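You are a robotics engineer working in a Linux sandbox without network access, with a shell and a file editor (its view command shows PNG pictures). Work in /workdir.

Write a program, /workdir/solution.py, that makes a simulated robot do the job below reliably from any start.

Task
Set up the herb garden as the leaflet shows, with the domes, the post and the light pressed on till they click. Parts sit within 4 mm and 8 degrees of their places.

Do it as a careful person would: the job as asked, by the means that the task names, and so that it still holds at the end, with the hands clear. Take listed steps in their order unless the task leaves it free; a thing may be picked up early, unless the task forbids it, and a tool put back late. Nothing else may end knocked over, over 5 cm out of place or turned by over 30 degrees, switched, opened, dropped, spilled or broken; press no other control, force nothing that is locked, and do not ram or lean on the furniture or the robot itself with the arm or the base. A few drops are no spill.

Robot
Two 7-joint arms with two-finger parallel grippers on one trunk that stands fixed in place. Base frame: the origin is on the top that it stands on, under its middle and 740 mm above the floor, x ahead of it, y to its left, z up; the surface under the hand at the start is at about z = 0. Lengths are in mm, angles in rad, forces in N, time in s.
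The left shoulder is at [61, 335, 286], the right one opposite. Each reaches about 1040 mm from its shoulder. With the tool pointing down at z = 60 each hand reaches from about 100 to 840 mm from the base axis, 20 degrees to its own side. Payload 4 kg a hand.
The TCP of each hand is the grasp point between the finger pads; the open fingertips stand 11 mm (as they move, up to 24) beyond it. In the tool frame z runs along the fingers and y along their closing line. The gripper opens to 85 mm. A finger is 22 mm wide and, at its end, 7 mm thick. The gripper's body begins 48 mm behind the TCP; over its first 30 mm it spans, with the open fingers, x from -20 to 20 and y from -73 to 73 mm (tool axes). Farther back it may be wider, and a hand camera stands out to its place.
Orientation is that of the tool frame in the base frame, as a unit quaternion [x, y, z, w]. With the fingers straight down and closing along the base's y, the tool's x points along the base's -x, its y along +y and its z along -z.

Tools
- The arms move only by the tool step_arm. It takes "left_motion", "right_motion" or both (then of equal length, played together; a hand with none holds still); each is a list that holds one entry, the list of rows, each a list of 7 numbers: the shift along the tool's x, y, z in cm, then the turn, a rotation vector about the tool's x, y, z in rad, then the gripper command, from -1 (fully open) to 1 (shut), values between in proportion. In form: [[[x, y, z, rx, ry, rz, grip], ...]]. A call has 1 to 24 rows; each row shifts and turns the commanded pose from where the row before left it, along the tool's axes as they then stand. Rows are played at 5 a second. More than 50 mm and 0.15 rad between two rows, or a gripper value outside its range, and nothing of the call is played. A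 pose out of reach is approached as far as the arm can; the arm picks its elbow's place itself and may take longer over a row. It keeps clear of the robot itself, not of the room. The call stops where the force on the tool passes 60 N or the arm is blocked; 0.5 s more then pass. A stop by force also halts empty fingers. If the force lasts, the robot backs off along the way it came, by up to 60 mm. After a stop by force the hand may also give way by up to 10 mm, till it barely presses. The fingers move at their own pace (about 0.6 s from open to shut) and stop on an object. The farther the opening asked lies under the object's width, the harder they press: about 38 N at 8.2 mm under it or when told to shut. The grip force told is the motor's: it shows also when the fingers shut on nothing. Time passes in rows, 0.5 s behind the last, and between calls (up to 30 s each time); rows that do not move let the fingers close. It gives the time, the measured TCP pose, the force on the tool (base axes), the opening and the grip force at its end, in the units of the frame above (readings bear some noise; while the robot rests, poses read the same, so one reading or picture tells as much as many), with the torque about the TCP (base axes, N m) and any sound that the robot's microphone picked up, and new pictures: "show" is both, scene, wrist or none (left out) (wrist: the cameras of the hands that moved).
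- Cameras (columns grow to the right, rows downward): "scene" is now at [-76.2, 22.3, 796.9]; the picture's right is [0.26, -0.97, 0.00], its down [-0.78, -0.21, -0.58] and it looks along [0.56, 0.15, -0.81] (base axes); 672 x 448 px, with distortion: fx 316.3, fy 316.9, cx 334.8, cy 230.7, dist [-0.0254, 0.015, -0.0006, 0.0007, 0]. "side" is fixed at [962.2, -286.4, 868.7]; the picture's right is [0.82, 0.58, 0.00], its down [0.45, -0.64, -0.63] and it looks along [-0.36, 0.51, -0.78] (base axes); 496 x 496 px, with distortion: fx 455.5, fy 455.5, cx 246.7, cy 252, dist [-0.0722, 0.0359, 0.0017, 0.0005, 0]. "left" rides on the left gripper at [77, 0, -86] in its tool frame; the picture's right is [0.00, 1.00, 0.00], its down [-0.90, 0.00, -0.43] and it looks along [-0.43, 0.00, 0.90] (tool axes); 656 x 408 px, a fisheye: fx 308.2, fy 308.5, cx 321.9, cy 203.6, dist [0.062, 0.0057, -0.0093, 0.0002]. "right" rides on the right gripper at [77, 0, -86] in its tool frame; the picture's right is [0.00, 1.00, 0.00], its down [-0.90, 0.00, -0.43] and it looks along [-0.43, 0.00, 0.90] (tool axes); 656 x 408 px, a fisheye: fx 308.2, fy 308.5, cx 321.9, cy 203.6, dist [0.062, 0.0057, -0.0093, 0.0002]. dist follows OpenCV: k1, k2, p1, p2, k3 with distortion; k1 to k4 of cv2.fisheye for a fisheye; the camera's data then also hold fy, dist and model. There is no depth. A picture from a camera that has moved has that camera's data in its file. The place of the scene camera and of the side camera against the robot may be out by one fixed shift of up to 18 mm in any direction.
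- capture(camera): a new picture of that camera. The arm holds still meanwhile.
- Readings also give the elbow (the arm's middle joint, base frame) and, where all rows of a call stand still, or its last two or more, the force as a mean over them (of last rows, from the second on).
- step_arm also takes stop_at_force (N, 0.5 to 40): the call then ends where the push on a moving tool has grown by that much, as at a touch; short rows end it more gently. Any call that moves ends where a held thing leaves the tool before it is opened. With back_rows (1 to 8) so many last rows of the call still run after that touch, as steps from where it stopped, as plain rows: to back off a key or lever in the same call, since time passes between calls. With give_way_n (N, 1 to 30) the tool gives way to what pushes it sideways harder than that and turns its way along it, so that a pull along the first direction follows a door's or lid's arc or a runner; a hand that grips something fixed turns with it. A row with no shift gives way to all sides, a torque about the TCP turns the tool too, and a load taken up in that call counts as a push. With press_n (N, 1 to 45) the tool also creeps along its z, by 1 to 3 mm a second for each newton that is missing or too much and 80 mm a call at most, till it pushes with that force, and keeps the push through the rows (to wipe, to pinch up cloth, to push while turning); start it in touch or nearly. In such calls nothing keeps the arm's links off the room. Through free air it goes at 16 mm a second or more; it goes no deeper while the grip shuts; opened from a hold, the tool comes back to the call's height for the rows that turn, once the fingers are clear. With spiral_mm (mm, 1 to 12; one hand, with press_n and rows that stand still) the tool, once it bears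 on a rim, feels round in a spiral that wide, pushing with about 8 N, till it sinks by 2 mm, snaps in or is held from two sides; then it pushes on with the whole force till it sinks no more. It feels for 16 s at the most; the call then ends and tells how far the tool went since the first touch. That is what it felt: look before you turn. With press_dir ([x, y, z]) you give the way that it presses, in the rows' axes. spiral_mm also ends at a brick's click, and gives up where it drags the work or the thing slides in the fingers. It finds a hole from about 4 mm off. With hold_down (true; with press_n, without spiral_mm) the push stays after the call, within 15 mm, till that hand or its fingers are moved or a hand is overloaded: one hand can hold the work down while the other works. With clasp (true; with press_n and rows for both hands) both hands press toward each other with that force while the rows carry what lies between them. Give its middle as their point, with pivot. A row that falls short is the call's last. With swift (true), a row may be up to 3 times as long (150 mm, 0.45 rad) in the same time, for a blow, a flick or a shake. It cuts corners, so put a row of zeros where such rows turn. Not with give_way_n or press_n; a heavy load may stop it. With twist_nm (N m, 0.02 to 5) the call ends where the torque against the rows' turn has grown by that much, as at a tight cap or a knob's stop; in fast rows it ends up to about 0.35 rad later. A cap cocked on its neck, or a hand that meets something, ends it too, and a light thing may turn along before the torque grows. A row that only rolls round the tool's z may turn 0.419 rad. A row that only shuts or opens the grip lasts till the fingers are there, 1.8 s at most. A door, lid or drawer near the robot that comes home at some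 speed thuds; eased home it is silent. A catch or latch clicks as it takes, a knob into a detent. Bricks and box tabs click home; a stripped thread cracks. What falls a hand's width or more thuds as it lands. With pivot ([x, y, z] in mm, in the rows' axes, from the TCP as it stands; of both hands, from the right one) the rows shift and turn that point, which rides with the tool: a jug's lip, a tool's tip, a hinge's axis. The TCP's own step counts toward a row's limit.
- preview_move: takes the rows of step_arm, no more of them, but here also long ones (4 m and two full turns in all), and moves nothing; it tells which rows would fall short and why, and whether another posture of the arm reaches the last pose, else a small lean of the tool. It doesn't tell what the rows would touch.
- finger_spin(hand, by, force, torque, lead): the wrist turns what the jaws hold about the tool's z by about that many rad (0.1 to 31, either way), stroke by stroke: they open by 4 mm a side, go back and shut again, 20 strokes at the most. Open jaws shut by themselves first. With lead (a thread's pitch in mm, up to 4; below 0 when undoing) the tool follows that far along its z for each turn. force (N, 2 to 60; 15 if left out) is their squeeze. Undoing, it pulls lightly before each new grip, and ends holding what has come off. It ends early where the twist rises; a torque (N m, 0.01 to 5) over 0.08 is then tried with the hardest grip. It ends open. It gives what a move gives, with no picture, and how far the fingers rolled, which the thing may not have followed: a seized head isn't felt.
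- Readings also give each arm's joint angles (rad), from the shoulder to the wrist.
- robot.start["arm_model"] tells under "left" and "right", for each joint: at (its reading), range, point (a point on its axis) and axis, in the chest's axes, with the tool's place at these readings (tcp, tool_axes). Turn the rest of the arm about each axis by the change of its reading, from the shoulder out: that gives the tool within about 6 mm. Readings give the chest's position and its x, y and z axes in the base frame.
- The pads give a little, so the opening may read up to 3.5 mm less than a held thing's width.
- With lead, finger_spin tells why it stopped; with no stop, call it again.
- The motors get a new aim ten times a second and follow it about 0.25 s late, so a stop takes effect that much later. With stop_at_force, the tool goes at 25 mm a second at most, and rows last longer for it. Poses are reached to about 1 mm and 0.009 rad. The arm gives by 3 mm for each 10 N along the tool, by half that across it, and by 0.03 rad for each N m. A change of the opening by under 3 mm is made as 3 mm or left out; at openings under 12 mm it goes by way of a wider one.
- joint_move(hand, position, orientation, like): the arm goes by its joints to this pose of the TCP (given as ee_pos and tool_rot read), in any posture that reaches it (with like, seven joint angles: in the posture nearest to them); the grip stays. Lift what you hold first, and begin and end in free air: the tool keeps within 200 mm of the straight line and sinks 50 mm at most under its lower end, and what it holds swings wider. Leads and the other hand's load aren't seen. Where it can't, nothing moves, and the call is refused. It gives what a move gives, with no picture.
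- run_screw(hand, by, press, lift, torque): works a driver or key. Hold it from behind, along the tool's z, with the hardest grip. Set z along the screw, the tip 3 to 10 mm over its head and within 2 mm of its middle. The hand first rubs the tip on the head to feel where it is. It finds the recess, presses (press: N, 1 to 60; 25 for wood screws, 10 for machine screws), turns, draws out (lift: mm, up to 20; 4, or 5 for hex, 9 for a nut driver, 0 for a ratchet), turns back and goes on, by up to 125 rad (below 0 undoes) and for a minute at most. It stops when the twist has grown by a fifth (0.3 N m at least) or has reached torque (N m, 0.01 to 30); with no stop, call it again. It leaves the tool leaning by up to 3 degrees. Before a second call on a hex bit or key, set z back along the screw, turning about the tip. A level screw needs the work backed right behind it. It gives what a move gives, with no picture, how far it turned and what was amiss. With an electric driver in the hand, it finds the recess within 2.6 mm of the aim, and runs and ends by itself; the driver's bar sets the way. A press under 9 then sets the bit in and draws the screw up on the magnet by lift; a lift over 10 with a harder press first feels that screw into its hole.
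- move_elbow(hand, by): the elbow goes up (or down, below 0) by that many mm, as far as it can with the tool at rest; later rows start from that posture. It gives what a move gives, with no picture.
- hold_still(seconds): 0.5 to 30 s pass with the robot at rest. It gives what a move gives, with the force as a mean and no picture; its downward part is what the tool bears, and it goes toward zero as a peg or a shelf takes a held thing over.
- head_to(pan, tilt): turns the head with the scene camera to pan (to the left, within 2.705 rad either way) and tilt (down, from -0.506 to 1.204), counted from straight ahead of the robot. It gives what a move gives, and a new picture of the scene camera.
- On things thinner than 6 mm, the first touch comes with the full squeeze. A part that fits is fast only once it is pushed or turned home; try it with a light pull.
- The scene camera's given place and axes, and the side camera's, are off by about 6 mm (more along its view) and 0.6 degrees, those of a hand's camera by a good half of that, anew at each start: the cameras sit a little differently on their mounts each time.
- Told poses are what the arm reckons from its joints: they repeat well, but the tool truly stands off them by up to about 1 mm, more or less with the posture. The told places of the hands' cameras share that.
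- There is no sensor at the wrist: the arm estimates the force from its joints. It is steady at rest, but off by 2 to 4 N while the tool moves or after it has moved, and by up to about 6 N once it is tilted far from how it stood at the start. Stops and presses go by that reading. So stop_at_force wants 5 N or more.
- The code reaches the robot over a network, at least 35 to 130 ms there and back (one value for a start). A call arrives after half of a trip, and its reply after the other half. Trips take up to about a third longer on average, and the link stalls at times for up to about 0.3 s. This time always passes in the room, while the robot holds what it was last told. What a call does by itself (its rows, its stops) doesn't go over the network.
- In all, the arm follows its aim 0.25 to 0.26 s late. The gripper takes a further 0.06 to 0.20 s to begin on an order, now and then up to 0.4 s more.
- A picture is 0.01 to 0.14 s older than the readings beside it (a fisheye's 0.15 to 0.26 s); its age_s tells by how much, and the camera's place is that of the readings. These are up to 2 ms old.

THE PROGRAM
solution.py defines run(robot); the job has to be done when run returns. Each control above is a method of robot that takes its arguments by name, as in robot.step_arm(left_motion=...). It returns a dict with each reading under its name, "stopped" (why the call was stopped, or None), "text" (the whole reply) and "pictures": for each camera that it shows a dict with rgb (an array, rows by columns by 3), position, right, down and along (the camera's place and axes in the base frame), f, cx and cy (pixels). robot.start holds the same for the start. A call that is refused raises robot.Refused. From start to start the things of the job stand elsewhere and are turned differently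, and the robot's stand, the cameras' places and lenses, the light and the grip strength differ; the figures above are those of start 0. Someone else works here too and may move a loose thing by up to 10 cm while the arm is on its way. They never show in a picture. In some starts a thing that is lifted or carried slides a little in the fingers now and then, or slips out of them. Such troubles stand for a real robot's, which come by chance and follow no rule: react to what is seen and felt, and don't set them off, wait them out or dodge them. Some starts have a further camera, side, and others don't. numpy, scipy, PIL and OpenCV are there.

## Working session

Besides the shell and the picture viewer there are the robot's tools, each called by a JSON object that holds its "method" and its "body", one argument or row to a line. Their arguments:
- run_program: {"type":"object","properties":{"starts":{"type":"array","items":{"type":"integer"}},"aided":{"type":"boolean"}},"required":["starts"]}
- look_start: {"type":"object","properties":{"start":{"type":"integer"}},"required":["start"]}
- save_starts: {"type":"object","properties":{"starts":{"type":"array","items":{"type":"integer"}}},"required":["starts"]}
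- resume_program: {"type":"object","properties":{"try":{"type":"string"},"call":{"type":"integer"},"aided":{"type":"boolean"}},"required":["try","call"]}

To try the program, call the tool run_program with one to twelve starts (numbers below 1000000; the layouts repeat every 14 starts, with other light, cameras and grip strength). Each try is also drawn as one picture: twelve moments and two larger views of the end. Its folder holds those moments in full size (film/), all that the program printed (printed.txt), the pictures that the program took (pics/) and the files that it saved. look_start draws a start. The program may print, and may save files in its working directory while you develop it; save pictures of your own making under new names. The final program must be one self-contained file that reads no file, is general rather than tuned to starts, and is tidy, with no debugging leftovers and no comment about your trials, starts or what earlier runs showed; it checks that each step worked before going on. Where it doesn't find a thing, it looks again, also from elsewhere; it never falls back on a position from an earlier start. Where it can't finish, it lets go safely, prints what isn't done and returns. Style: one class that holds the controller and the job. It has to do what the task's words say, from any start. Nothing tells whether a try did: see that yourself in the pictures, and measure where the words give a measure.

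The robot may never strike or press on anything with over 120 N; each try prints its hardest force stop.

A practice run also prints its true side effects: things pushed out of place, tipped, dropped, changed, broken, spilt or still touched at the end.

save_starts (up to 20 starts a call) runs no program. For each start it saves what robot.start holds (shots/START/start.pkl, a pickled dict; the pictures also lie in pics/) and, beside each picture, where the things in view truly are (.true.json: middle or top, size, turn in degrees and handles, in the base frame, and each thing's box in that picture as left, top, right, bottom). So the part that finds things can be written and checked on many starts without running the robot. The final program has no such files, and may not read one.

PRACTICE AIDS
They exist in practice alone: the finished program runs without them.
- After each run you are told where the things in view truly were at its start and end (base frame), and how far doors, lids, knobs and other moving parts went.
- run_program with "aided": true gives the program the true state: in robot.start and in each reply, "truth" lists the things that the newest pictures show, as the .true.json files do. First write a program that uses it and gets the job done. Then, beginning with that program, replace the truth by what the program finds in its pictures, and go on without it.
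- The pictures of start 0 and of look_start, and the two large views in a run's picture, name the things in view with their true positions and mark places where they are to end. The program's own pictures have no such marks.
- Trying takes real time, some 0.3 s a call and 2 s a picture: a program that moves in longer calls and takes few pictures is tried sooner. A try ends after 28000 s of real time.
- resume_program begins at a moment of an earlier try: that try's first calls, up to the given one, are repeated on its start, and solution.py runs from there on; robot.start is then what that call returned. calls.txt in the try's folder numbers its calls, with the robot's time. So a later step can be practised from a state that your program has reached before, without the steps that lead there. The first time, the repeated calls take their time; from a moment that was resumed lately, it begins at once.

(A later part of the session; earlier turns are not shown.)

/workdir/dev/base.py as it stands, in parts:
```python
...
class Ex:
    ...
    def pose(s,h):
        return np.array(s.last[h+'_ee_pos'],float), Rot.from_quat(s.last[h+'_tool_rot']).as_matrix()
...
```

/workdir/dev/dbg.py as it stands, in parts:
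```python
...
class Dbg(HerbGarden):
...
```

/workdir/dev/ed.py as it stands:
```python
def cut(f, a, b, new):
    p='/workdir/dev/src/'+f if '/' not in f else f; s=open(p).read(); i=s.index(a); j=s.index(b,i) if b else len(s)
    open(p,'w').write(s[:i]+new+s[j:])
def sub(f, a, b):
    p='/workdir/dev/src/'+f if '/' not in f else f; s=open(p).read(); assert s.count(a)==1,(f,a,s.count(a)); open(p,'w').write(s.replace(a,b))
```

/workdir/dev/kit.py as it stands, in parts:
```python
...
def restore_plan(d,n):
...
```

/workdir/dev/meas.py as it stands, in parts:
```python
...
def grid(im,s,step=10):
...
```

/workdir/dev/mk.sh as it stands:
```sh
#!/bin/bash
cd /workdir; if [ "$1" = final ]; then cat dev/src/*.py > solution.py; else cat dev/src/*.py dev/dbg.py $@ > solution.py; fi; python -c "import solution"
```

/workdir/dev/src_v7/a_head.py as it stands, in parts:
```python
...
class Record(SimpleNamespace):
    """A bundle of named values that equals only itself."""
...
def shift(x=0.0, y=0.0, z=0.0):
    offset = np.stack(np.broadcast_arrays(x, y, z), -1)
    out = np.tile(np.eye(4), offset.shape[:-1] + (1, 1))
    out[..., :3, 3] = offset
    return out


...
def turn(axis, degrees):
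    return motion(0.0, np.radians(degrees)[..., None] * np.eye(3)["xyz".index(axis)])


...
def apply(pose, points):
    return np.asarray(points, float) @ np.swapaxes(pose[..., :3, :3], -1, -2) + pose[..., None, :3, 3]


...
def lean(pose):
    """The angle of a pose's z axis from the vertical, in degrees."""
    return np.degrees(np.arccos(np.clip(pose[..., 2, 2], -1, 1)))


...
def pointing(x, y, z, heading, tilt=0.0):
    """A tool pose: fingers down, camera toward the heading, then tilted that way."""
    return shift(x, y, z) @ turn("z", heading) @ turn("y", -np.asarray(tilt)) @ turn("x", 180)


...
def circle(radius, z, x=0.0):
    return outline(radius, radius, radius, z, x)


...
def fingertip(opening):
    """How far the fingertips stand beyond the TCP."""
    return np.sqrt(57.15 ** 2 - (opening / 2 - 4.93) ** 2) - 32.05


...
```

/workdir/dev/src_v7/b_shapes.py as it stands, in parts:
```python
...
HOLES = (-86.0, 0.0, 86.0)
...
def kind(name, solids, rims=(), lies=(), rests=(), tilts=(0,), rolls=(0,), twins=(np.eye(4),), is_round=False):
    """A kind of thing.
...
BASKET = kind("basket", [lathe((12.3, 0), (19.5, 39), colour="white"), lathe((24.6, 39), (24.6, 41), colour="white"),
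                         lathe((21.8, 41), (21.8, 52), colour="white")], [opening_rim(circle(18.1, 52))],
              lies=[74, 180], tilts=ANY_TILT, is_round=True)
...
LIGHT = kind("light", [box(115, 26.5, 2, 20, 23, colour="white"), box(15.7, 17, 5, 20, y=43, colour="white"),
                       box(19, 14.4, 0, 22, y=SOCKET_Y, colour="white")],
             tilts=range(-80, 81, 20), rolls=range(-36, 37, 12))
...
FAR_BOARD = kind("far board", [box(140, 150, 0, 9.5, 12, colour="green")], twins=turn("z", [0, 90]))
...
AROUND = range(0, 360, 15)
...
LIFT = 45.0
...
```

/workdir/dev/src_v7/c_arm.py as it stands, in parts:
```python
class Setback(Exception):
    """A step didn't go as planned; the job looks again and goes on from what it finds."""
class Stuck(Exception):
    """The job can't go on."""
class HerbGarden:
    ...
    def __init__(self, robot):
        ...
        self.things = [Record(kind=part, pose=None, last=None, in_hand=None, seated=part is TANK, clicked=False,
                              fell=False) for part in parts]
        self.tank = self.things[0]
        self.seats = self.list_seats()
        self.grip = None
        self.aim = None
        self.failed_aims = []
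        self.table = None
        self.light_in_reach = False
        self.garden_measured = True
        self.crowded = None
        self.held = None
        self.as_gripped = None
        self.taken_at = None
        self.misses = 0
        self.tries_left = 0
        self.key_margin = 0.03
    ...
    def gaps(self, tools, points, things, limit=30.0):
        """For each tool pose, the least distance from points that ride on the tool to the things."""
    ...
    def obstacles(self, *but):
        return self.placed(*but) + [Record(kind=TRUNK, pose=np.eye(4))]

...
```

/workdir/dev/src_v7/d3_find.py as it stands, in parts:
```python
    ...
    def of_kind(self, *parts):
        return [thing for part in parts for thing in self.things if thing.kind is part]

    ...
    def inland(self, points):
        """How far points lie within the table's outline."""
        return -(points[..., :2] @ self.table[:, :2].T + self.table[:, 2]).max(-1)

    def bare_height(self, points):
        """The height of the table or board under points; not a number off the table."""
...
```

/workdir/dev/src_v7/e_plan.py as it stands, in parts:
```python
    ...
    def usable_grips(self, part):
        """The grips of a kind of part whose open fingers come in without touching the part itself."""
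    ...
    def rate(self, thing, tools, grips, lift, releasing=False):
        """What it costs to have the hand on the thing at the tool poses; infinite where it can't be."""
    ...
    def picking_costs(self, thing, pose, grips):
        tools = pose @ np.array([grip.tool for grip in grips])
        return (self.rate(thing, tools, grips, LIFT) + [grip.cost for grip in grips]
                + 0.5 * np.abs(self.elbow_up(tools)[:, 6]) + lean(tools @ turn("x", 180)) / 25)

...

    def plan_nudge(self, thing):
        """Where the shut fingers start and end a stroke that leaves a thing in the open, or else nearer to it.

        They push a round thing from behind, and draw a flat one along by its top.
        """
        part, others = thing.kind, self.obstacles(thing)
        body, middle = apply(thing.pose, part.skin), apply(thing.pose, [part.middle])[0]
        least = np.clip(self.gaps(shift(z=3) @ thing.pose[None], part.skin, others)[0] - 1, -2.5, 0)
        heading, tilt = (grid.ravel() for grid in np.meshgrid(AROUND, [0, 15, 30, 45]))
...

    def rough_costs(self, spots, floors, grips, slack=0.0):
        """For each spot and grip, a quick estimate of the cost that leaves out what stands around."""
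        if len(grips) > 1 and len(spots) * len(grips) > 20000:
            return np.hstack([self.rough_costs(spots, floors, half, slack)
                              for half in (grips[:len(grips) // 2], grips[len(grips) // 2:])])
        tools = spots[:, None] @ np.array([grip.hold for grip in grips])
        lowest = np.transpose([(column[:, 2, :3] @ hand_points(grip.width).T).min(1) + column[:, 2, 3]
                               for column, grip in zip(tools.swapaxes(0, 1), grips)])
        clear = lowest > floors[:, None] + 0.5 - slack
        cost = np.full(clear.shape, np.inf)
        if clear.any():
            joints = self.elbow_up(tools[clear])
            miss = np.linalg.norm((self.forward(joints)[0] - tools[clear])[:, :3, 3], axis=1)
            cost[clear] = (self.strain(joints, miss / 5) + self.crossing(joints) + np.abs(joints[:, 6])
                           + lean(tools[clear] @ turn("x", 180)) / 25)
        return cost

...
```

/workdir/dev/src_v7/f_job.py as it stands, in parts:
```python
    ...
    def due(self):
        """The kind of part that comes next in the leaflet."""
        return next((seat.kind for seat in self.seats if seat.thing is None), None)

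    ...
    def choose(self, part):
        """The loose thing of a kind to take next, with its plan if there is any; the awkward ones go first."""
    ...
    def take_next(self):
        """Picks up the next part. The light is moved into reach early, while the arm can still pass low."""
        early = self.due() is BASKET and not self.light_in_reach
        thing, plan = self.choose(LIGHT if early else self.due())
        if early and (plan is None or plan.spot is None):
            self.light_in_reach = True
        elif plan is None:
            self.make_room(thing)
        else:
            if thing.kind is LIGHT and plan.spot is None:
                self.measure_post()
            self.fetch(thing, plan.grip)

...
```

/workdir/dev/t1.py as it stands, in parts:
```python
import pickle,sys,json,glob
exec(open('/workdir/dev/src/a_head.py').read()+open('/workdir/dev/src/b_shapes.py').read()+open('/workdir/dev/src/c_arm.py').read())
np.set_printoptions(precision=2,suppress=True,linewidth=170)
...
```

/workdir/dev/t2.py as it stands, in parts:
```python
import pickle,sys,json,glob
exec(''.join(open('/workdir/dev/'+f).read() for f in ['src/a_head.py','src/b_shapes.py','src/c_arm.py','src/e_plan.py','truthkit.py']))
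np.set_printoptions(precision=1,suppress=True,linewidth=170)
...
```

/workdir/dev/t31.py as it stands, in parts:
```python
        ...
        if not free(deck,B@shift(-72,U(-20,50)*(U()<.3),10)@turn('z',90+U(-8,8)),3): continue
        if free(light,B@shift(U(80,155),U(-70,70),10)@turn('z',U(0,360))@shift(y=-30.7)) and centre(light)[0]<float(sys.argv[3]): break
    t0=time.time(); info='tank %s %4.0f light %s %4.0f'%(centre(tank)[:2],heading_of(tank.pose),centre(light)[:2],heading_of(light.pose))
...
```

```bash
cd /workdir; cat > /tmp/e.py <<'EOF'
exec(open('/workdir/dev/ed.py').read())
cut('e_plan.py','    def plan_nudge(self, thing):','    def rough_costs','''    def touch_points(self, thing, way):
        """Where the fingertips can move a thing from: behind a round one, else on its top, the middle first."""
        part, body = thing.kind, apply(thing.pose, thing.kind.skin)
        if part.round:
            middle = apply(thing.pose, [part.middle])[0]
            spot = middle + way * (((body - middle) @ way).min() - 19)
            floors = np.nan_to_num(self.bare_height(spot + circle(14, 0)))
            return [np.r_[spot[:2], max(body[:, 2].min(), floors.max()) + 4]]
        lengthwise = np.eye(3)[np.ptp(part.corners, 0).argmax()]
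        spots = apply(thing.pose, part.middle * [1, 0.3, 1] + np.outer(sorted(HOLES, key=abs), lengthwise))[:, :2]
        return [np.r_[spot, body[np.linalg.norm(body[:, :2] - spot, axis=1) < 40, 2].max() + 3] for spot in spots]

    def plan_stroke(self, thing, way, length):
        """Where the shut fingers start and end a stroke that slides a thing that far, if the arm can make one."""
        heading, tilt = (grid.ravel() for grid in np.meshgrid(AROUND, [0, 15, 30, 45, 58]))
        fingers = [Record(width=0.0, wide=0.0)] * len(tilt)
        for x, y, z in self.touch_points(thing, way):
            starts = pointing(x, y, z + tilt / 6, heading, tilt) @ shift(z=-fingertip(0.0))
            ends = shift(*(length + 10 * thing.kind.round) * way) @ starts
            cost = self.rate(None, starts, fingers, LIFT) + self.rate(thing, ends, fingers, LIFT) + tilt / 5
            if np.isfinite(cost).any():
                return starts[cost.argmin()], ends[cost.argmin()]
        return None

    def plan_nudge(self, thing):
        """A stroke that leaves a thing where the hand can take it, or else nearer to that."""
        part, others = thing.kind, self.obstacles(thing)
        middle, options, strokes = apply(thing.pose, [part.middle])[0], [], []
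        least = np.clip(self.gaps(shift(z=3) @ thing.pose[None], part.skin, others)[0] - 1, -2.5, 0)
        for way, length in product(turn("z", AROUND)[:, :3, 0], (25, 50, 90, 140)):
            track = shift(*np.outer(way, np.linspace(10, length, 8)) + [[0], [0], [3]]) @ thing.pose
            room, end = self.gaps(track, part.skin, others, 60.0), middle + length * way
            if room.min() > least and self.inland(end) > min(self.inland(middle), 50):
                too_far = max(np.linalg.norm(end - self.shoulder) - 0.9 * self.links.sum(), 0)
                options.append((length / 8 - room[-1] + too_far + 10 * self.chance.random(), way, length))
        for _, way, length in sorted(options, key=lambda option: option[0]):
            stroke = self.plan_stroke(thing, way, length)
            if stroke:
                strokes.append(stroke)
                after = shift(*length * way) @ thing.pose
                if np.isfinite(self.picking_costs(thing, after, self.usable_grips(part))).any():
                    return stroke
        if not strokes:
            raise Setback("no grip reaches the " + part.name)
        return strokes[0]

''')
sub('f_job.py','''        early = self.due() is BASKET and not self.light_in_reach
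        thing, plan = self.choose(LIGHT if early else self.due())
        if early and (plan is None or plan.spot is None):
            self.light_in_reach = True
        elif plan is None:
''','''        early = self.due() is BASKET and self.light_tries > 0
        thing, plan = self.choose(LIGHT if early else self.due())
        self.light_tries -= early
        if early and plan and plan.spot is None:
            self.light_tries = 0
        elif plan is None:
''')
sub('c_arm.py','self.light_in_reach = False','self.light_tries = 8')
EOF
python /tmp/e.py; grep -n light_in_reach -r dev/*.py dev/src; python - <<'EOF'
exec(open('/workdir/dev/kit.py').read())
g=restore_plan('/workdir/runs/033_start80',12); print(g.links,g.links.sum(),g.shoulder)
EOF
cat dev/inj_room.py; (timeout 500 python dev/t31.py "[109]" 400 1100) 2>&1 | tail -5
```

```text
[420.8  314.35 309.5 ] 1044.650660856973 [ 59.83 335.43 285.9 ]

_choose = Dbg.choose
def choose(self, part):
    thing, plan = _choose(self, part)
    done = self.__dict__.setdefault('done', [])
    if part.round and part.name not in done:
        done.append(part.name); return thing, None
    return thing, plan
Dbg.choose = choose
_pc = Dbg.plan_clearing
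Dbg.plan_clearing = lambda self, thing: _pc(self, thing) if (len(self.done) + int(self.tank.pose[0, 3] / 7)) % 3 == 0 else None
109 tank [577. 173.]  156 light [1067.  208.] -125 The herb garden  38s D nudge L~ B P D P~ P L short
```

```bash
cd /workdir; sed -i 's/self.light_tries = 8/self.light_tries = 6/' dev/src/c_arm.py; sed -e 's/and centre(light)\[0\]<float(sys.argv\[3\])/and 1040<centre(light)[0]<float(sys.argv[3])/' dev/t31.py > dev/t32.py; export OMP_NUM_THREADS=1 OPENBLAS_NUM_THREADS=1; (timeout 570 python dev/t32.py "range(200,220)" 460 1100 > /tmp/a.txt 2>&1 &  timeout 570 python dev/t32.py "range(220,240)" 460 1100 > /tmp/b.txt 2>&1; wait); cat /tmp/a.txt /tmp/b.txt
```

```text
200 tank [563. 183.]  -55 light [1047.  241.]  155 The herb garden  35s D L~ B P D P~ P L
201 tank [602. 173.]   -2 light [1064.  224.]  -87 The herb garden  36s D nudge L~ B P D P~ P L
202 tank [608. 208.] -170 light [1067.  243.]   97 The herb garden  39s D L~ L B P D P~ P L
203 tank [566. 157.]   13 light [1054.  179.]  160 The herb garden  41s D L~ B P D P~ P L
204 tank [561. 211.]   22 light [1048.  244.]  162 The herb garden  50s D L~ B P D P~ P L
205 tank [596. 246.]    6 light [1048.  126.]   85 The herb garden  51s D L~ B P D P~ P L short
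206 tank [573. 165.]  160 light [1066.  264.]  132 The herb garden  49s D L~ B P D P~ P L
207 tank [599. 200.]   71 light [1064.  151.]  152 The herb garden  47s D L~ B P D P~ P L
208 tank [600. 172.]  111 light [1064.  143.]    8 The herb garden  40s D L~ B P D P~ P L
209 tank [589. 246.]   16 light [1053.  252.]  149 The herb garden  43s D L~ B P D P~ P L
210 tank [561. 203.]  -18 light [1046.  145.]  134 The herb garden  44s D L~ B nudge B short !the arm fell short of its pose P D P~ P L
220 tank [581. 232.]  -99 light [1059.  148.]   64 The herb garden  39s D L~ L B P D P~ P L
221 tank [558. 250.]   85 light [1051.  259.] -147 The herb garden  34s D L~ B P D P~ P L
222 tank [553. 179.]  105 light [1061.  259.]  -43 The herb garden  38s D L~ B P D P~ P short L
223 tank [585. 223.] -105 light [1051.  283.]  -28 The herb garden  39s D L~ B P D P~ P L
224 tank [543. 243.]   91 light [1069.  161.] -156 The herb garden  44s D L~ B P D P~ P L
225 tank [593. 229.]  160 light [1042.  182.]  -45 The herb garden  52s D L~ B P D P~ P L
226 tank [560. 228.]   88 light [1061.  222.]  162 The herb garden  48s D L~ B P D P~ P L
227 tank [556. 241.]  168 light [1046.  164.]  -83 The herb garden  47s D nudge L~ B P D P~ P L short
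228 tank [575. 193.]   57 light [1050.  230.]  -15 The herb garden  42s D L~ B P D P~ P L
229 tank [592. 161.]   80 light [1065.  212.]    4 The herb garden  39s D L~ B P D P~ P L
230 tank [540. 172.]  -78 light [1055.  237.]   78 The herb garden  43s D L~ B P D P~ P L
```

```bash
cd /workdir; cat dev/dbg.py; cat > dev/inj_drag.py <<'EOF'

_choose = Dbg.choose
def choose(self, part):
    if part is BASKET: raise Stuck('enough')
    thing, plan = _choose(self, part)
    if part is LIGHT and not self.__dict__.get('forced'):
        self.forced = True; return thing, None
    return thing, plan
Dbg.choose = choose
Dbg.plan_clearing = lambda self, thing: None
def plan_stroke(self, thing, way, length):
    if length < 50 or way[0] > -0.8: return None
    heading, tilt = (grid.ravel() for grid in np.meshgrid(AROUND, [58]))
    fingers = [Record(width=0.0, wide=0.0)] * len(tilt)
    for x, y, z in sorted(self.touch_points(thing, way), key=lambda p: p[0]):
        starts = pointing(x, y, z + tilt / 6, heading, tilt) @ shift(z=-fingertip(0.0))
        ends = shift(*length * way) @ starts
        cost = self.rate(None, starts, fingers, LIFT) + self.rate(thing, ends, fingers, LIFT) + tilt / 5
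        if np.isfinite(cost).any():
            print('stroke', x, y, z, way, length)
            return starts[cost.argmin()], ends[cost.argmin()]
Dbg.plan_stroke = plan_stroke
EOF
dev/mk.sh dev/inj_drag.py
```

```text
import pickle, time, traceback
np.set_printoptions(precision=1, suppress=True, linewidth=220)


class Dbg(HerbGarden):
    n = 0
    truth = []
    off = np.zeros(3)

    def say(self, *a):
        print('%6.1f' % self.reply['time_s'], *a)

    def state(self):
        return dict(things=[dict(name=t.kind.name, pose=t.pose, last=t.last, in_hand=t.in_hand, seated=t.seated, clicked=t.clicked, fell=t.fell) for t in self.things],
                    held=self.things.index(self.held) if self.held else None, mount=self.mount, gain=self.gain, table=self.table, reply={k: v for k, v in self.reply.items() if k != 'pictures'},
                    seats=[self.things.index(s.thing) if s.thing else None for s in self.seats], grip=self.grip and vars(self.grip), opening=self.opening, bias=np.mean(self.biases, 0))

    def look(self):
        self.wait(0.5)
        if self.held:
            self.held.pose = self.tool() @ self.held.in_hand
        r = self.listen(self.robot.capture(camera='left'))
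        self.truth = r.get('truth', []); self.note_bias(r['pictures']['left'])
        pickle.dump(dict(pictures=r['pictures'], truth=self.truth, tool=self.tool(), w=self.width(), state=self.state()), open('v%03d.pkl' % self.n, 'wb'))
        v = self.make_view(r['pictures']['left'], self.tool(), self.width()); v.n = self.n; self.n += 1
        return v

    def listen(self, reply):
        r = super().listen(reply)
        for l in reply['text'].splitlines():
            if l.startswith('heard'): self.say('      ', l, [t.kind.name for t in self.things if t.clicked])
        return r

    def put_back(self):
        if self.held: self.say('PUT BACK')
        super().put_back()

    def cmp(self, t):
        if t.pose is None: return 'lost'
        c = apply(t.pose, [t.kind.middle])[0]
        s = '%s at %s tilt %.1f yaw %.1f' % (t.kind.name, c, lean(t.pose), heading_of(t.pose))
        m = [u for u in self.truth if u['name'].split()[-1] == t.kind.name.split()[-1]]
        if m:
            u = min(m, key=lambda u: np.linalg.norm(c - u['centre']))
            s += ' | err %s true tilt %d yaw %d' % (c - u['centre'] - self.off, u['tilt'], u['yaw'])
        return s

    def survey(self):
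        t0 = time.time(); super().survey(); self.say('survey %.0fs' % (time.time() - t0), 'mount', self.mount[:3, 3], np.degrees(rotvec(self.mount)))
        self.truth = self.robot.start.get('truth', [])
        m = [u for u in self.truth if 'tank' in u['name']]
        if m: self.off = apply(self.tank.pose, [TANK.middle])[0] - m[0]['centre']
        for t in self.things: self.say('  ', self.cmp(t))

    def find_missing(self, views):
        miss = [t for t in self.things if t.pose is None]; r = super().find_missing(views)
        self.say('find_missing', len(views), 'views up to v%d' % views[-1].n, r, [self.cmp(t) for t in miss] if len(miss) < 15 else [t.kind.name for t in miss if t.pose is None]); return r

    def follow(self, things, views, *a):
        thing = things[0]; b = thing.pose; a0 = self.agreement(things, views); r = super().follow(things, views, *a); d = apart(b, thing.pose)
        if r is False or not thing.seated or len(views) > 1 or self.target: self.say('  follow v%d' % views[-1].n, r, 'agree %.2f->%.2f/%.0f moved %s %.1f' % (a0[0], *self.agreement(things, views), (thing.pose - b)[:3, 3], d[1]), self.cmp(thing) if not thing.seated or len(views) > 1 else 'garden')
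        return r

    def fit_in_hand(self, view):
        b = self.held.in_hand; r = super().fit_in_hand(view); m = self.held.in_hand @ inverse(b)
        self.say('  in hand v%d agree %.2f/%.0f w %.1f' % (view.n, r, self.agreement([self.held], [view])[1], self.width()), m[:3, 3], np.degrees(rotvec(m)), self.cmp(self.held)); return r

    def fetch(self, thing, grip):
        T = thing.pose @ grip.tool
        self.say('FETCH', self.cmp(thing), 'grip at', grip.hold[:3, 3], 'lean %.0f head %.0f' % (180 - lean(T), heading_of(T)), 'w', grip.width); super().fetch(thing, grip)

    def set_down(self, spot):
        self.say('SETDOWN', spot[:3, 3], '%.0f' % heading_of(spot)); super().set_down(spot)

    def insert(self, seat, index):
        T = self.seat_poses(seat)[index] @ inverse(self.held.in_hand)
        self.say('INSERT', seat.kind.name, self.seats.index(seat), 'lean %.0f head %.0f' % (180 - lean(T), heading_of(T))); self.target = (seat, index)
        try: super().insert(seat, index)
        finally: self.target = None
    target = None

    def play(self, poses, hand='left', **o):
        r = super().play(poses, hand, **o)
        if 'press_n' in o or r or self.held and 'stop_at_force' in o:
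            e = ''
            if self.target and self.held:
                tip = [[0, SOCKET_Y * (self.held.kind is LIGHT), 0]]; P = self.seat_poses(self.target[0])[self.target[1]]
                e = 'off %s' % (apply(self.tool() @ self.held.in_hand, tip) - apply(P, tip))[0]
            self.say('    ', {k: v for k, v in o.items() if k != 'press_dir'}, e or self.tool()[:3, 3], 'F', self.force(), 'w', self.width(), (r or '')[:90], ' '.join(l for l in self.reply['text'].splitlines() if 'spiral' in l or 'felt' in l)[:250])
        return r

    def press_from_above(self, thing):
        self.say('PRESS', self.cmp(thing)); super().press_from_above(thing); self.say('   clicked', thing.clicked)

    def measure_post(self):
        p = self.of_kind(POST)[0]; b = apply(p.pose, [POST.button])[0]; super().measure_post(); self.say('post top', b, '->', apply(p.pose, [POST.button])[0], self.cmp(p))

    def choose(self, part):
        t0 = time.time(); pickle.dump(self.state(), open('plan%03d.pkl' % self.n, 'wb')); r = super().choose(part); self.say('choose %.1fs cost %.1f' % (time.time() - t0, r[1].cost if r[1] else -1), 'spot' if r[1] and r[1].spot is not None else ''); return r

    def nudge(self, thing):
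        self.say('NUDGE', self.cmp(thing)); super().nudge(thing)

    def make_room(self, thing):
        self.say('MAKE ROOM', self.cmp(thing)); super().make_room(thing)

    def review(self):
        r = super().review(); self.say('review', r); return r

    def measure_garden(self):
        v = super().measure_garden(); self.say('garden', ' '.join('%s %.2f/%.0f' % (t.kind.name, *self.agreement([t], v)) for t in self.garden())); return v

    fails = 0
    def recover(self):
        self.fails += 1
        if isinstance(__import__('sys').exc_info()[1], ValueError): traceback.print_exc(file=__import__('sys').stdout)
        if self.fails > MAXFAIL: raise Stuck('debug limit')
        super().recover()


MAXFAIL = 9


def run(robot):
    import sys
    pickle.dump({k: v for k, v in robot.start.items() if k != 'pictures'}, open('start.pkl', 'wb'))
    out = sys.stdout; sys.stdout = log = open('log.txt', 'w'); t0 = time.time()
    try: g = Dbg(robot); g.run()
    except Exception: traceback.print_exc(file=log)
    finally: sys.stdout = out; log.close()
    L = open('log.txt').read().splitlines()
    print('\n'.join([l[:110] for l in L[:-1] if l.startswith(('Setback', 'Stopping'))][:8] + L[-1:]), '| sim %.0f real %.0f' % (g.reply['time_s'], time.time() - t0))
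```

{"method": "run_program", "body": {
  "starts": [9,13,12,11],
  "aided": true
}}

```text
start 9: the program ran to its end; ended at 297 s after 144 calls; force stops 0; side effects: none; picture: runs/036_start9/film.png
truly, at the start (base frame, mm): herb garden tank middle [571.0, 224.0, 39.0], turned -55.0 degrees; grow deck middle [802.0, 230.0, 22.0], turned -92.0 degrees; grow basket middle [325.0, 310.0, 36.0], turned -65.0 degrees; peat plug middle [230.0, 282.0, 38.0], turned -177.0 degrees; grow basket middle [362.0, 196.0, 36.0], turned -180.0 degrees; peat plug middle [290.0, 195.0, 38.0], turned -180.0 degrees; grow basket middle [363.0, 106.0, 36.0], turned -180.0 degrees; peat plug middle [155.0, 59.0, 38.0], turned 43.0 degrees; grow dome middle [213.0, 359.0, 21.0], turned 127.0 degrees; grow dome middle [222.0, 195.0, 25.0], turned -180.0 degrees; grow dome middle [223.0, 105.0, 25.0], turned -180.0 degrees; lamp post middle [164.0, 194.0, 24.0], turned 0.0 degrees; grow light middle [1013.0, 240.0, 21.0], turned -99.0 degrees; herb garden leaflet middle [487.0, -90.0, 133.0], turned 175.0 degrees; herb garden parts board middle [268.0, 195.0, 12.0], turned -180.0 degrees
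truly, at the end (base frame, mm): herb garden tank middle [613.0, 272.0, 39.0], turned -59.0 degrees; grow deck middle [599.0, 263.0, 84.0], turned 121.0 degrees; grow basket middle [325.0, 310.0, 36.0], turned -65.0 degrees; peat plug middle [230.0, 282.0, 38.0], turned -177.0 degrees; grow basket middle [362.0, 196.0, 36.0], turned -180.0 degrees; peat plug middle [290.0, 195.0, 38.0], turned -180.0 degrees; grow basket middle [363.0, 106.0, 36.0], turned -180.0 degrees; peat plug middle [155.0, 59.0, 38.0], turned 43.0 degrees; grow dome middle [213.0, 359.0, 21.0], turned 127.0 degrees; grow dome middle [222.0, 195.0, 25.0], turned -180.0 degrees; grow dome middle [223.0, 105.0, 25.0], turned -180.0 degrees; lamp post middle [164.0, 194.0, 24.0], turned 0.0 degrees; grow light middle [857.0, 268.0, 21.0], turned -58.0 degrees; herb garden leaflet middle [487.0, -90.0, 133.0], turned 175.0 degrees
Setback: moved: tank
Stopping: enough
Not done: basket, basket, basket, plug, plug, plug, dome, dome, dome, post, light | sim 296 real 583

start 13: the program ran to its end; ended at 252 s after 121 calls; force stops 0; side effects: none; picture: runs/036_start13/film.png
truly, at the start (base frame, mm): herb garden tank middle [583.0, 170.0, 39.0], turned 75.0 degrees; grow deck middle [856.0, 199.0, 22.0], turned -89.0 degrees; grow basket middle [368.0, 282.0, 36.0], turned 36.0 degrees; peat plug middle [272.0, 320.0, 38.0], turned -168.0 degrees; grow basket middle [352.0, 193.0, 36.0], turned -179.0 degrees; peat plug middle [238.0, 241.0, 38.0], turned 69.0 degrees; grow basket middle [354.0, 103.0, 36.0], turned -179.0 degrees; peat plug middle [282.0, 102.0, 38.0], turned -179.0 degrees; grow dome middle [220.0, 158.0, 25.0], turned -50.0 degrees; grow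 dome middle [154.0, 355.0, 21.0], turned 160.0 degrees; grow dome middle [192.0, 34.0, 23.0], turned 13.0 degrees; lamp post middle [154.0, 190.0, 24.0], turned 1.0 degrees; grow light middle [1008.0, 201.0, 21.0], turned -89.0 degrees; herb garden leaflet middle [601.0, -101.0, 133.0], turned -179.0 degrees; herb garden parts board middle [258.0, 191.0, 12.0], turned -179.0 degrees
truly, at the end (base frame, mm): herb garden tank middle [583.0, 170.0, 39.0], turned 75.0 degrees; grow deck middle [599.0, 166.0, 84.0], turned -105.0 degrees; grow basket middle [368.0, 282.0, 36.0], turned 36.0 degrees; peat plug middle [272.0, 320.0, 38.0], turned -168.0 degrees; grow basket middle [352.0, 193.0, 36.0], turned -179.0 degrees; peat plug middle [238.0, 241.0, 38.0], turned 69.0 degrees; grow basket middle [354.0, 103.0, 36.0], turned -179.0 degrees; peat plug middle [282.0, 102.0, 38.0], turned -179.0 degrees; grow dome middle [220.0, 158.0, 25.0], turned -50.0 degrees; grow dome middle [154.0, 355.0, 21.0], turned 160.0 degrees; grow dome middle [192.0, 34.0, 23.0], turned 13.0 degrees; lamp post middle [154.0, 190.0, 24.0], turned 1.0 degrees; grow light middle [847.0, 187.0, 21.0], turned 44.0 degrees; herb garden leaflet middle [601.0, -101.0, 133.0], turned -179.0 degrees
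Stopping: enough
Not done: basket, basket, basket, plug, plug, plug, dome, dome, dome, post, light | sim 252 real 472

start 12: the program ran to its end; ended at 264 s after 123 calls; force stops 0; side effects: none; picture: runs/036_start12/film.png
truly, at the start (base frame, mm): herb garden tank middle [575.0, 172.0, 39.0], turned -180.0 degrees; grow deck middle [807.0, 215.0, 22.0], turned -95.0 degrees; grow basket middle [360.0, 273.0, 36.0], turned 73.0 degrees; peat plug middle [435.0, 376.0, 12.0], turned 139.0 degrees; grow basket middle [369.0, 202.0, 36.0], turned -180.0 degrees; peat plug middle [297.0, 202.0, 38.0], turned -180.0 degrees; grow basket middle [393.0, 109.0, 36.0], turned -13.0 degrees; peat plug middle [297.0, 112.0, 38.0], turned -180.0 degrees; grow dome middle [248.0, 349.0, 25.0], turned 89.0 degrees; grow dome middle [160.0, 44.0, 21.0], turned -162.0 degrees; grow dome middle [229.0, 112.0, 25.0], turned -180.0 degrees; lamp post middle [171.0, 202.0, 24.0], turned 0.0 degrees; grow light middle [1024.0, 210.0, 21.0], turned -168.0 degrees; herb garden leaflet middle [599.0, -94.0, 133.0], turned -178.0 degrees; herb garden parts board middle [275.0, 202.0, 12.0], turned -180.0 degrees
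truly, at the end (base frame, mm): herb garden tank middle [575.0, 172.0, 39.0], turned -180.0 degrees; grow deck middle [575.0, 188.0, 84.0], turned 180.0 degrees; grow basket middle [360.0, 273.0, 36.0], turned 73.0 degrees; peat plug middle [435.0, 376.0, 12.0], turned 139.0 degrees; grow basket middle [369.0, 202.0, 36.0], turned -180.0 degrees; peat plug middle [297.0, 202.0, 38.0], turned -180.0 degrees; grow basket middle [393.0, 109.0, 36.0], turned -13.0 degrees; peat plug middle [297.0, 112.0, 38.0], turned -180.0 degrees; grow dome middle [248.0, 349.0, 25.0], turned 89.0 degrees; grow dome middle [160.0, 44.0, 21.0], turned -162.0 degrees; grow dome middle [229.0, 112.0, 25.0], turned -180.0 degrees; lamp post middle [171.0, 202.0, 24.0], turned 0.0 degrees; grow light middle [823.0, 239.0, 21.0], turned 127.0 degrees; herb garden leaflet middle [599.0, -94.0, 133.0], turned -178.0 degrees
Stopping: enough
Not done: basket, basket, basket, plug, plug, plug, dome, dome, dome, post, light | sim 264 real 531

start 11: the program ran to its end; ended at 217 s after 118 calls; force stops 0; side effects: none; picture: runs/036_start11/film.png
truly, at the start (base frame, mm): herb garden tank middle [607.0, 170.0, 39.0], turned 87.0 degrees; grow deck middle [800.0, 183.0, 22.0], turned 86.0 degrees; grow basket middle [300.0, 376.0, 19.0], turned 139.0 degrees; peat plug middle [158.0, 323.0, 38.0], turned 15.0 degrees; grow basket middle [396.0, 220.0, 36.0], turned -14.0 degrees; peat plug middle [221.0, 174.0, 38.0], turned 26.0 degrees; grow basket middle [393.0, 139.0, 36.0], turned 78.0 degrees; peat plug middle [302.0, 103.0, 38.0], turned -179.0 degrees; grow dome middle [229.0, 282.0, 25.0], turned -179.0 degrees; grow dome middle [401.0, 348.0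, 20.0], turned 24.0 degrees; grow dome middle [234.0, 102.0, 25.0], turned -179.0 degrees; lamp post middle [173.0, 190.0, 24.0], turned 1.0 degrees; grow light middle [1018.0, 182.0, 19.0], turned -28.0 degrees; herb garden leaflet middle [619.0, -95.0, 133.0], turned -176.0 degrees; herb garden parts board middle [277.0, 193.0, 12.0], turned -179.0 degrees
truly, at the end (base frame, mm): herb garden tank middle [607.0, 170.0, 39.0], turned 87.0 degrees; grow deck middle [623.0, 169.0, 84.0], turned 87.0 degrees; grow basket middle [300.0, 376.0, 19.0], turned 139.0 degrees; peat plug middle [158.0, 323.0, 38.0], turned 15.0 degrees; grow basket middle [396.0, 220.0, 36.0], turned -14.0 degrees; peat plug middle [221.0, 174.0, 38.0], turned 26.0 degrees; grow basket middle [393.0, 139.0, 36.0], turned 78.0 degrees; peat plug middle [302.0, 103.0, 38.0], turned -179.0 degrees; grow dome middle [229.0, 282.0, 25.0], turned -179.0 degrees; grow dome middle [401.0, 348.0, 20.0], turned 24.0 degrees; grow dome middle [234.0, 102.0, 25.0], turned -179.0 degrees; lamp post middle [173.0, 190.0, 24.0], turned 1.0 degrees; grow light middle [833.0, 201.0, 21.0], turned 47.0 degrees; herb garden leaflet middle [619.0, -95.0, 133.0], turned -176.0 degrees
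Setback: no grip reaches the light
Stopping: enough
Not done: basket, basket, basket, plug, plug, plug, dome, dome, dome, post, light | sim 217 real 205
```

```bash
cd /workdir; for s in 9 13 12 11; do echo == $s; grep -A9 "MAKE ROOM" runs/036_start$s/log.txt | cut -c1-190; done
```

```text
== 9
 178.5 MAKE ROOM light at [1011.2  240.8   21. ] tilt 0.0 yaw -99.3 | err [-0.3  0.7 -0. ] true tilt 0 yaw -99
 178.5 NUDGE light at [1011.2  240.8   21. ] tilt 0.0 yaw -99.3 | err [-0.3  0.7 -0. ] true tilt 0 yaw -99
stroke 976.1304424907817 159.3532124463921 33.00258295410212 [-0.9  0.5  0. ] 90
 186.6   follow v26 True agree 0.86->0.91/86 moved [-1.  -0.  -0.1] 0.3 light at [1010.3  240.8   20.9] tilt 0.1 yaw -99.1 | err [-1.2  0.8 -0.1] true tilt 0 yaw -99
 191.1      {'stop_at_force': 5} [962.2 174.4  54.2] F [-0.1  3.6 -0.2] w 0.0 stopped in row 4 (left hand): the force on the tool changed by as much as was asked; the c 
 194.3      {'press_n': 7} [885.7 217.3  54. ] F [0.5 0.8 5.8] w 0.0  
 226.2   follow v30 False agree 0.14->0.14/343 moved [0. 0. 0.] 0.0 light at [1010.3  240.8   20.9] tilt 0.1 yaw -99.1 | err [ 52.8 -20.2  -0.1] true tilt 0 yaw -118
 226.2 find_missing 4 views up to v30 True ['light at [957.1 262.6  21. ] tilt 0.0 yaw -118.3 | err [-0.4  1.5 -0. ] true tilt 0 yaw -118']
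 226.2 choose 2.5s cost 18.9 spot
 226.2 FETCH light at [957.1 262.6  21. ] tilt 0.0 yaw -118.3 | err [-0.4  1.5 -0. ] true tilt 0 yaw -118 grip at [-0.  55.6 25.9] lean 50 head -28 w 38.0
== 13
 138.9 MAKE ROOM light at [1010.   200.8   21. ] tilt 0.0 yaw -89.1 | err [ 0.2  0.4 -0. ] true tilt 0 yaw -89
 138.9 NUDGE light at [1010.   200.8   21. ] tilt 0.0 yaw -89.1 | err [ 0.2  0.4 -0. ] true tilt 0 yaw -89
stroke 987.1221086399562 286.4329552827836 33.007689107428924 [-1.  -0.3  0. ] 90
 147.7   follow v21 True agree 0.89->0.92/86 moved [-1.  -0.2  0.1] 0.2 light at [1009.   200.5   21.1] tilt 0.1 yaw -89.2 | err [-0.7  0.1  0.1] true tilt 0 yaw -89
 152.1      {'stop_at_force': 5} [969.3 275.8  55.3] F [ 2.1  2.3 -2. ] w 0.0 stopped in row 4 (left hand): the force on the tool changed by as much as was asked; the c 
 155.2      {'press_n': 7} [885.4 251.9  54.9] F [4.4 2.2 7. ] w 0.0  
 178.7   follow v25 False agree 0.14->0.14/354 moved [0. 0. 0.] 0.0 light at [1009.   200.5   21.1] tilt 0.1 yaw -89.2 | err [66.3 11.1  0.1] true tilt 0 yaw -65
 178.7 find_missing 4 views up to v25 True ['light at [942.1 189.4  21. ] tilt 0.0 yaw -65.0 | err [-0.7 -0.  -0. ] true tilt 0 yaw -65']
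 178.7 choose 4.4s cost 18.4 spot
 178.7 FETCH light at [942.1 189.4  21. ] tilt 0.0 yaw -65.0 | err [-0.7 -0.  -0. ] true tilt 0 yaw -65 grip at [-55.3   0.   25.4] lean 40 head -53 w 54.0
== 12
 146.3 MAKE ROOM light at [1021.9  210.5   21. ] tilt 0.0 yaw -168.2 | err [-0.7  0.4 -0. ] true tilt 0 yaw -168
 146.3 NUDGE light at [1021.9  210.5   21. ] tilt 0.0 yaw -168.2 | err [-0.7  0.4 -0. ] true tilt 0 yaw -168
stroke 933.3290768905298 213.94933537022655 33.003310330962286 [-1.  0.  0.] 90
 159.6   follow v21 True agree 0.86->0.86/104 moved [-0.  -0.1 -0. ] 0.2 light at [1021.8  210.4   21. ] tilt 0.1 yaw -168.3 | err [-0.9  0.3 -0.1] true tilt 0 yaw -168
 164.6      {'stop_at_force': 5} [919.  229.5  54.4] F [ 0.   0.9 -0.2] w 0.0 stopped in row 4 (left hand): the force on the tool changed by as much as was asked; the c 
 167.7      {'press_n': 7} [831.6 229.7  54.1] F [ 4.  -1.   7.1] w 0.0  
 201.2   follow v25 False agree 0.12->0.12/321 moved [0. 0. 0.] 0.0 light at [1021.8  210.4   21. ] tilt 0.1 yaw -168.3 | err [92.1  2.3 -0.1] true tilt 0 yaw -173
 201.2 find_missing 4 views up to v25 True ['light at [929.8 208.4  21. ] tilt 0.0 yaw -173.3 | err [ 0.2  0.3 -0.1] true tilt 0 yaw -173']
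 201.2 choose 2.9s cost 12.3 spot
 201.2 FETCH light at [929.8 208.4  21. ] tilt 0.0 yaw -173.3 | err [ 0.2  0.3 -0.1] true tilt 0 yaw -173 grip at [50.7 -0.  25.9] lean 25 head 7 w 54.0
== 11
 141.0 MAKE ROOM light at [1019.3  182.5   19.6] tilt 6.0 yaw -28.0 | err [-0.3 -0.6  0.6] true tilt 6 yaw -28
 141.0 NUDGE light at [1019.3  182.5   19.6] tilt 6.0 yaw -28.0 | err [-0.3 -0.6  0.6] true tilt 6 yaw -28
Setback: no grip reaches the light
 170.6   follow v24 True agree 0.89->0.89/315 moved [ 0.   0.1 -0.1] 0.3 light at [1019.3  182.6   19.7] tilt 6.0 yaw -28.0 | err [-0.3 -0.5  0.6] true tilt 6 yaw -28
 170.6 find_missing 4 views up to v24 True ['light at [1019.3  182.6   19.7] tilt 6.0 yaw -28.0 | err [-0.3 -0.5  0.6] true tilt 6 yaw -28']
 170.6 choose 2.7s cost 13.5 spot
 170.6 FETCH light at [1019.3  182.6   19.7] tilt 6.0 yaw -28.0 | err [-0.3 -0.5  0.6] true tilt 6 yaw -28 grip at [-57.8   0.   24.2] lean 45 head -25 w 54.0
 176.7   follow v25 True agree 0.90->0.92/118 moved [-0.2 -0.5 -0.1] 0.1 light at [1019.1  182.1   19.6] tilt 5.8 yaw -28.0 | err [-0.5 -1.   0.6] true tilt 6 yaw -28
 179.8   follow v26 True agree 0.91->0.91/117 moved [ 0.1 -0.  -0.2] 0.1 light at [1019.2  182.1   19.5] tilt 5.7 yaw -28.0 | err [-0.4 -1.   0.5] true tilt 6 yaw -28
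 189.1   in hand v27 agree 0.88/90 w 51.9 [-0.4 -0.1  1. ] [-0.  -0.1 -0.1] light at [1019.4  181.8   65. ] tilt 5.9 yaw -27.9 | err [-0.2 -0.3 -0.1] true tilt 6 yaw -28
```

```bash
cd /workdir; cat > /tmp/e.py <<'EOF'
exec(open('/workdir/dev/ed.py').read())
sub('e_plan.py','''        """A stroke that leaves a thing where the hand can take it, or else nearer to that."""
        part, others = thing.kind, self.obstacles(thing)
''','''        """A stroke that leaves a thing where the hand can take it, or else nearer to that.

        A light that leans on the edge of the far board can be drawn up onto it.
        """
        part = thing.kind
        others = self.obstacles(thing, *self.of_kind(FAR_BOARD) * bool(part is LIGHT and lean(thing.pose) > 2))
''')
EOF
python /tmp/e.py; dev/mk.sh dev/inj_drag.py
```

```text
(no output)
```

{"method": "run_program", "body": {
  "starts": [11],
  "aided": true
}}

```text
start 11: the program ran to its end; ended at 270 s after 123 calls; force stops 0; side effects: none; picture: runs/037_start11/film.png
truly, at the start (base frame, mm): herb garden tank middle [607.0, 170.0, 39.0], turned 87.0 degrees; grow deck middle [800.0, 183.0, 22.0], turned 86.0 degrees; grow basket middle [300.0, 376.0, 19.0], turned 139.0 degrees; peat plug middle [158.0, 323.0, 38.0], turned 15.0 degrees; grow basket middle [396.0, 220.0, 36.0], turned -14.0 degrees; peat plug middle [221.0, 174.0, 38.0], turned 26.0 degrees; grow basket middle [393.0, 139.0, 36.0], turned 78.0 degrees; peat plug middle [302.0, 103.0, 38.0], turned -179.0 degrees; grow dome middle [229.0, 282.0, 25.0], turned -179.0 degrees; grow dome middle [401.0, 348.0, 20.0], turned 24.0 degrees; grow dome middle [234.0, 102.0, 25.0], turned -179.0 degrees; lamp post middle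 [173.0, 190.0, 24.0], turned 1.0 degrees; grow light middle [1018.0, 182.0, 19.0], turned -28.0 degrees; herb garden leaflet middle [619.0, -95.0, 133.0], turned -176.0 degrees; herb garden parts board middle [277.0, 193.0, 12.0], turned -179.0 degrees
truly, at the end (base frame, mm): herb garden tank middle [606.0, 171.0, 39.0], turned 88.0 degrees; grow deck middle [623.0, 170.0, 84.0], turned 88.0 degrees; grow basket middle [300.0, 376.0, 19.0], turned 139.0 degrees; peat plug middle [158.0, 323.0, 38.0], turned 15.0 degrees; grow basket middle [396.0, 220.0, 36.0], turned -14.0 degrees; peat plug middle [221.0, 174.0, 38.0], turned 26.0 degrees; grow basket middle [393.0, 139.0, 36.0], turned 78.0 degrees; peat plug middle [302.0, 103.0, 38.0], turned -179.0 degrees; grow dome middle [229.0, 282.0, 25.0], turned -179.0 degrees; grow dome middle [401.0, 348.0, 20.0], turned 24.0 degrees; grow dome middle [234.0, 102.0, 25.0], turned -179.0 degrees; lamp post middle [173.0, 190.0, 24.0], turned 1.0 degrees; grow light middle [782.0, 171.0, 21.0], turned 49.0 degrees; herb garden leaflet middle [619.0, -95.0, 133.0], turned -176.0 degrees
Stopping: enough
Not done: basket, basket, basket, plug, plug, plug, dome, dome, dome, post, light | sim 270 real 431
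```

```bash
cd /workdir; grep -A9 "MAKE ROOM" runs/037_start11/log.txt | cut -c1-190
```

```text
 152.1 MAKE ROOM light at [1019.5  182.4   19.4] tilt 5.9 yaw -28.1 | err [ 0.1 -0.8  0.4] true tilt 6 yaw -28
 152.1 NUDGE light at [1019.5  182.4   19.4] tilt 5.9 yaw -28.1 | err [ 0.1 -0.8  0.4] true tilt 6 yaw -28
stroke 933.9316264547061 203.68365780972613 43.697061584067505 [-1.  0.  0.] 90
 165.4   follow v21 True agree 0.88->0.88/94 moved [-0.3 -0.1 -0. ] 0.1 light at [1019.2  182.3   19.4] tilt 5.9 yaw -28.1 | err [-0.2 -0.9  0.4] true tilt 6 yaw -28
 172.9      {'press_n': 7} [833.  219.1  54.4] F [3.6 0.2 6.3] w 0.0  
 203.0   follow v25 False agree 0.14->0.14/306 moved [0. 0. 0.] 0.0 light at [1019.2  182.3   19.4] tilt 5.9 yaw -28.1 | err [ 86.8 -10.9  -1.6] true tilt 0 yaw -27
 203.0 find_missing 4 views up to v25 True ['light at [932.6 193.4  21. ] tilt 0.0 yaw -26.8 | err [ 0.2  0.2 -0. ] true tilt 0 yaw -27']
 203.0 choose 2.9s cost 9.3 spot
 203.0 FETCH light at [932.6 193.4  21. ] tilt 0.0 yaw -26.8 | err [ 0.2  0.2 -0. ] true tilt 0 yaw -27 grip at [-50.7   0.   25.9] lean 25 head -27 w 54.0
 238.2   follow v26 True agree 0.93->0.94/110 moved [-0.1 -0.3 -0.1] 0.1 light at [932.5 193.   20.9] tilt 0.1 yaw -26.9 | err [ 0.  -0.2 -0.1] true tilt 0 yaw -27
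```

```bash
cd /workdir; rm -rf dev/src_v8; cp -r dev/src dev/src_v8; dev/mk.sh final; awk 'length>120' solution.py | wc -l; wc -l solution.py; md5sum solution.py
```

```text
0
2034 solution.py
f7bc326547cc6bf03d1e466c9b7ef94b  solution.py
```

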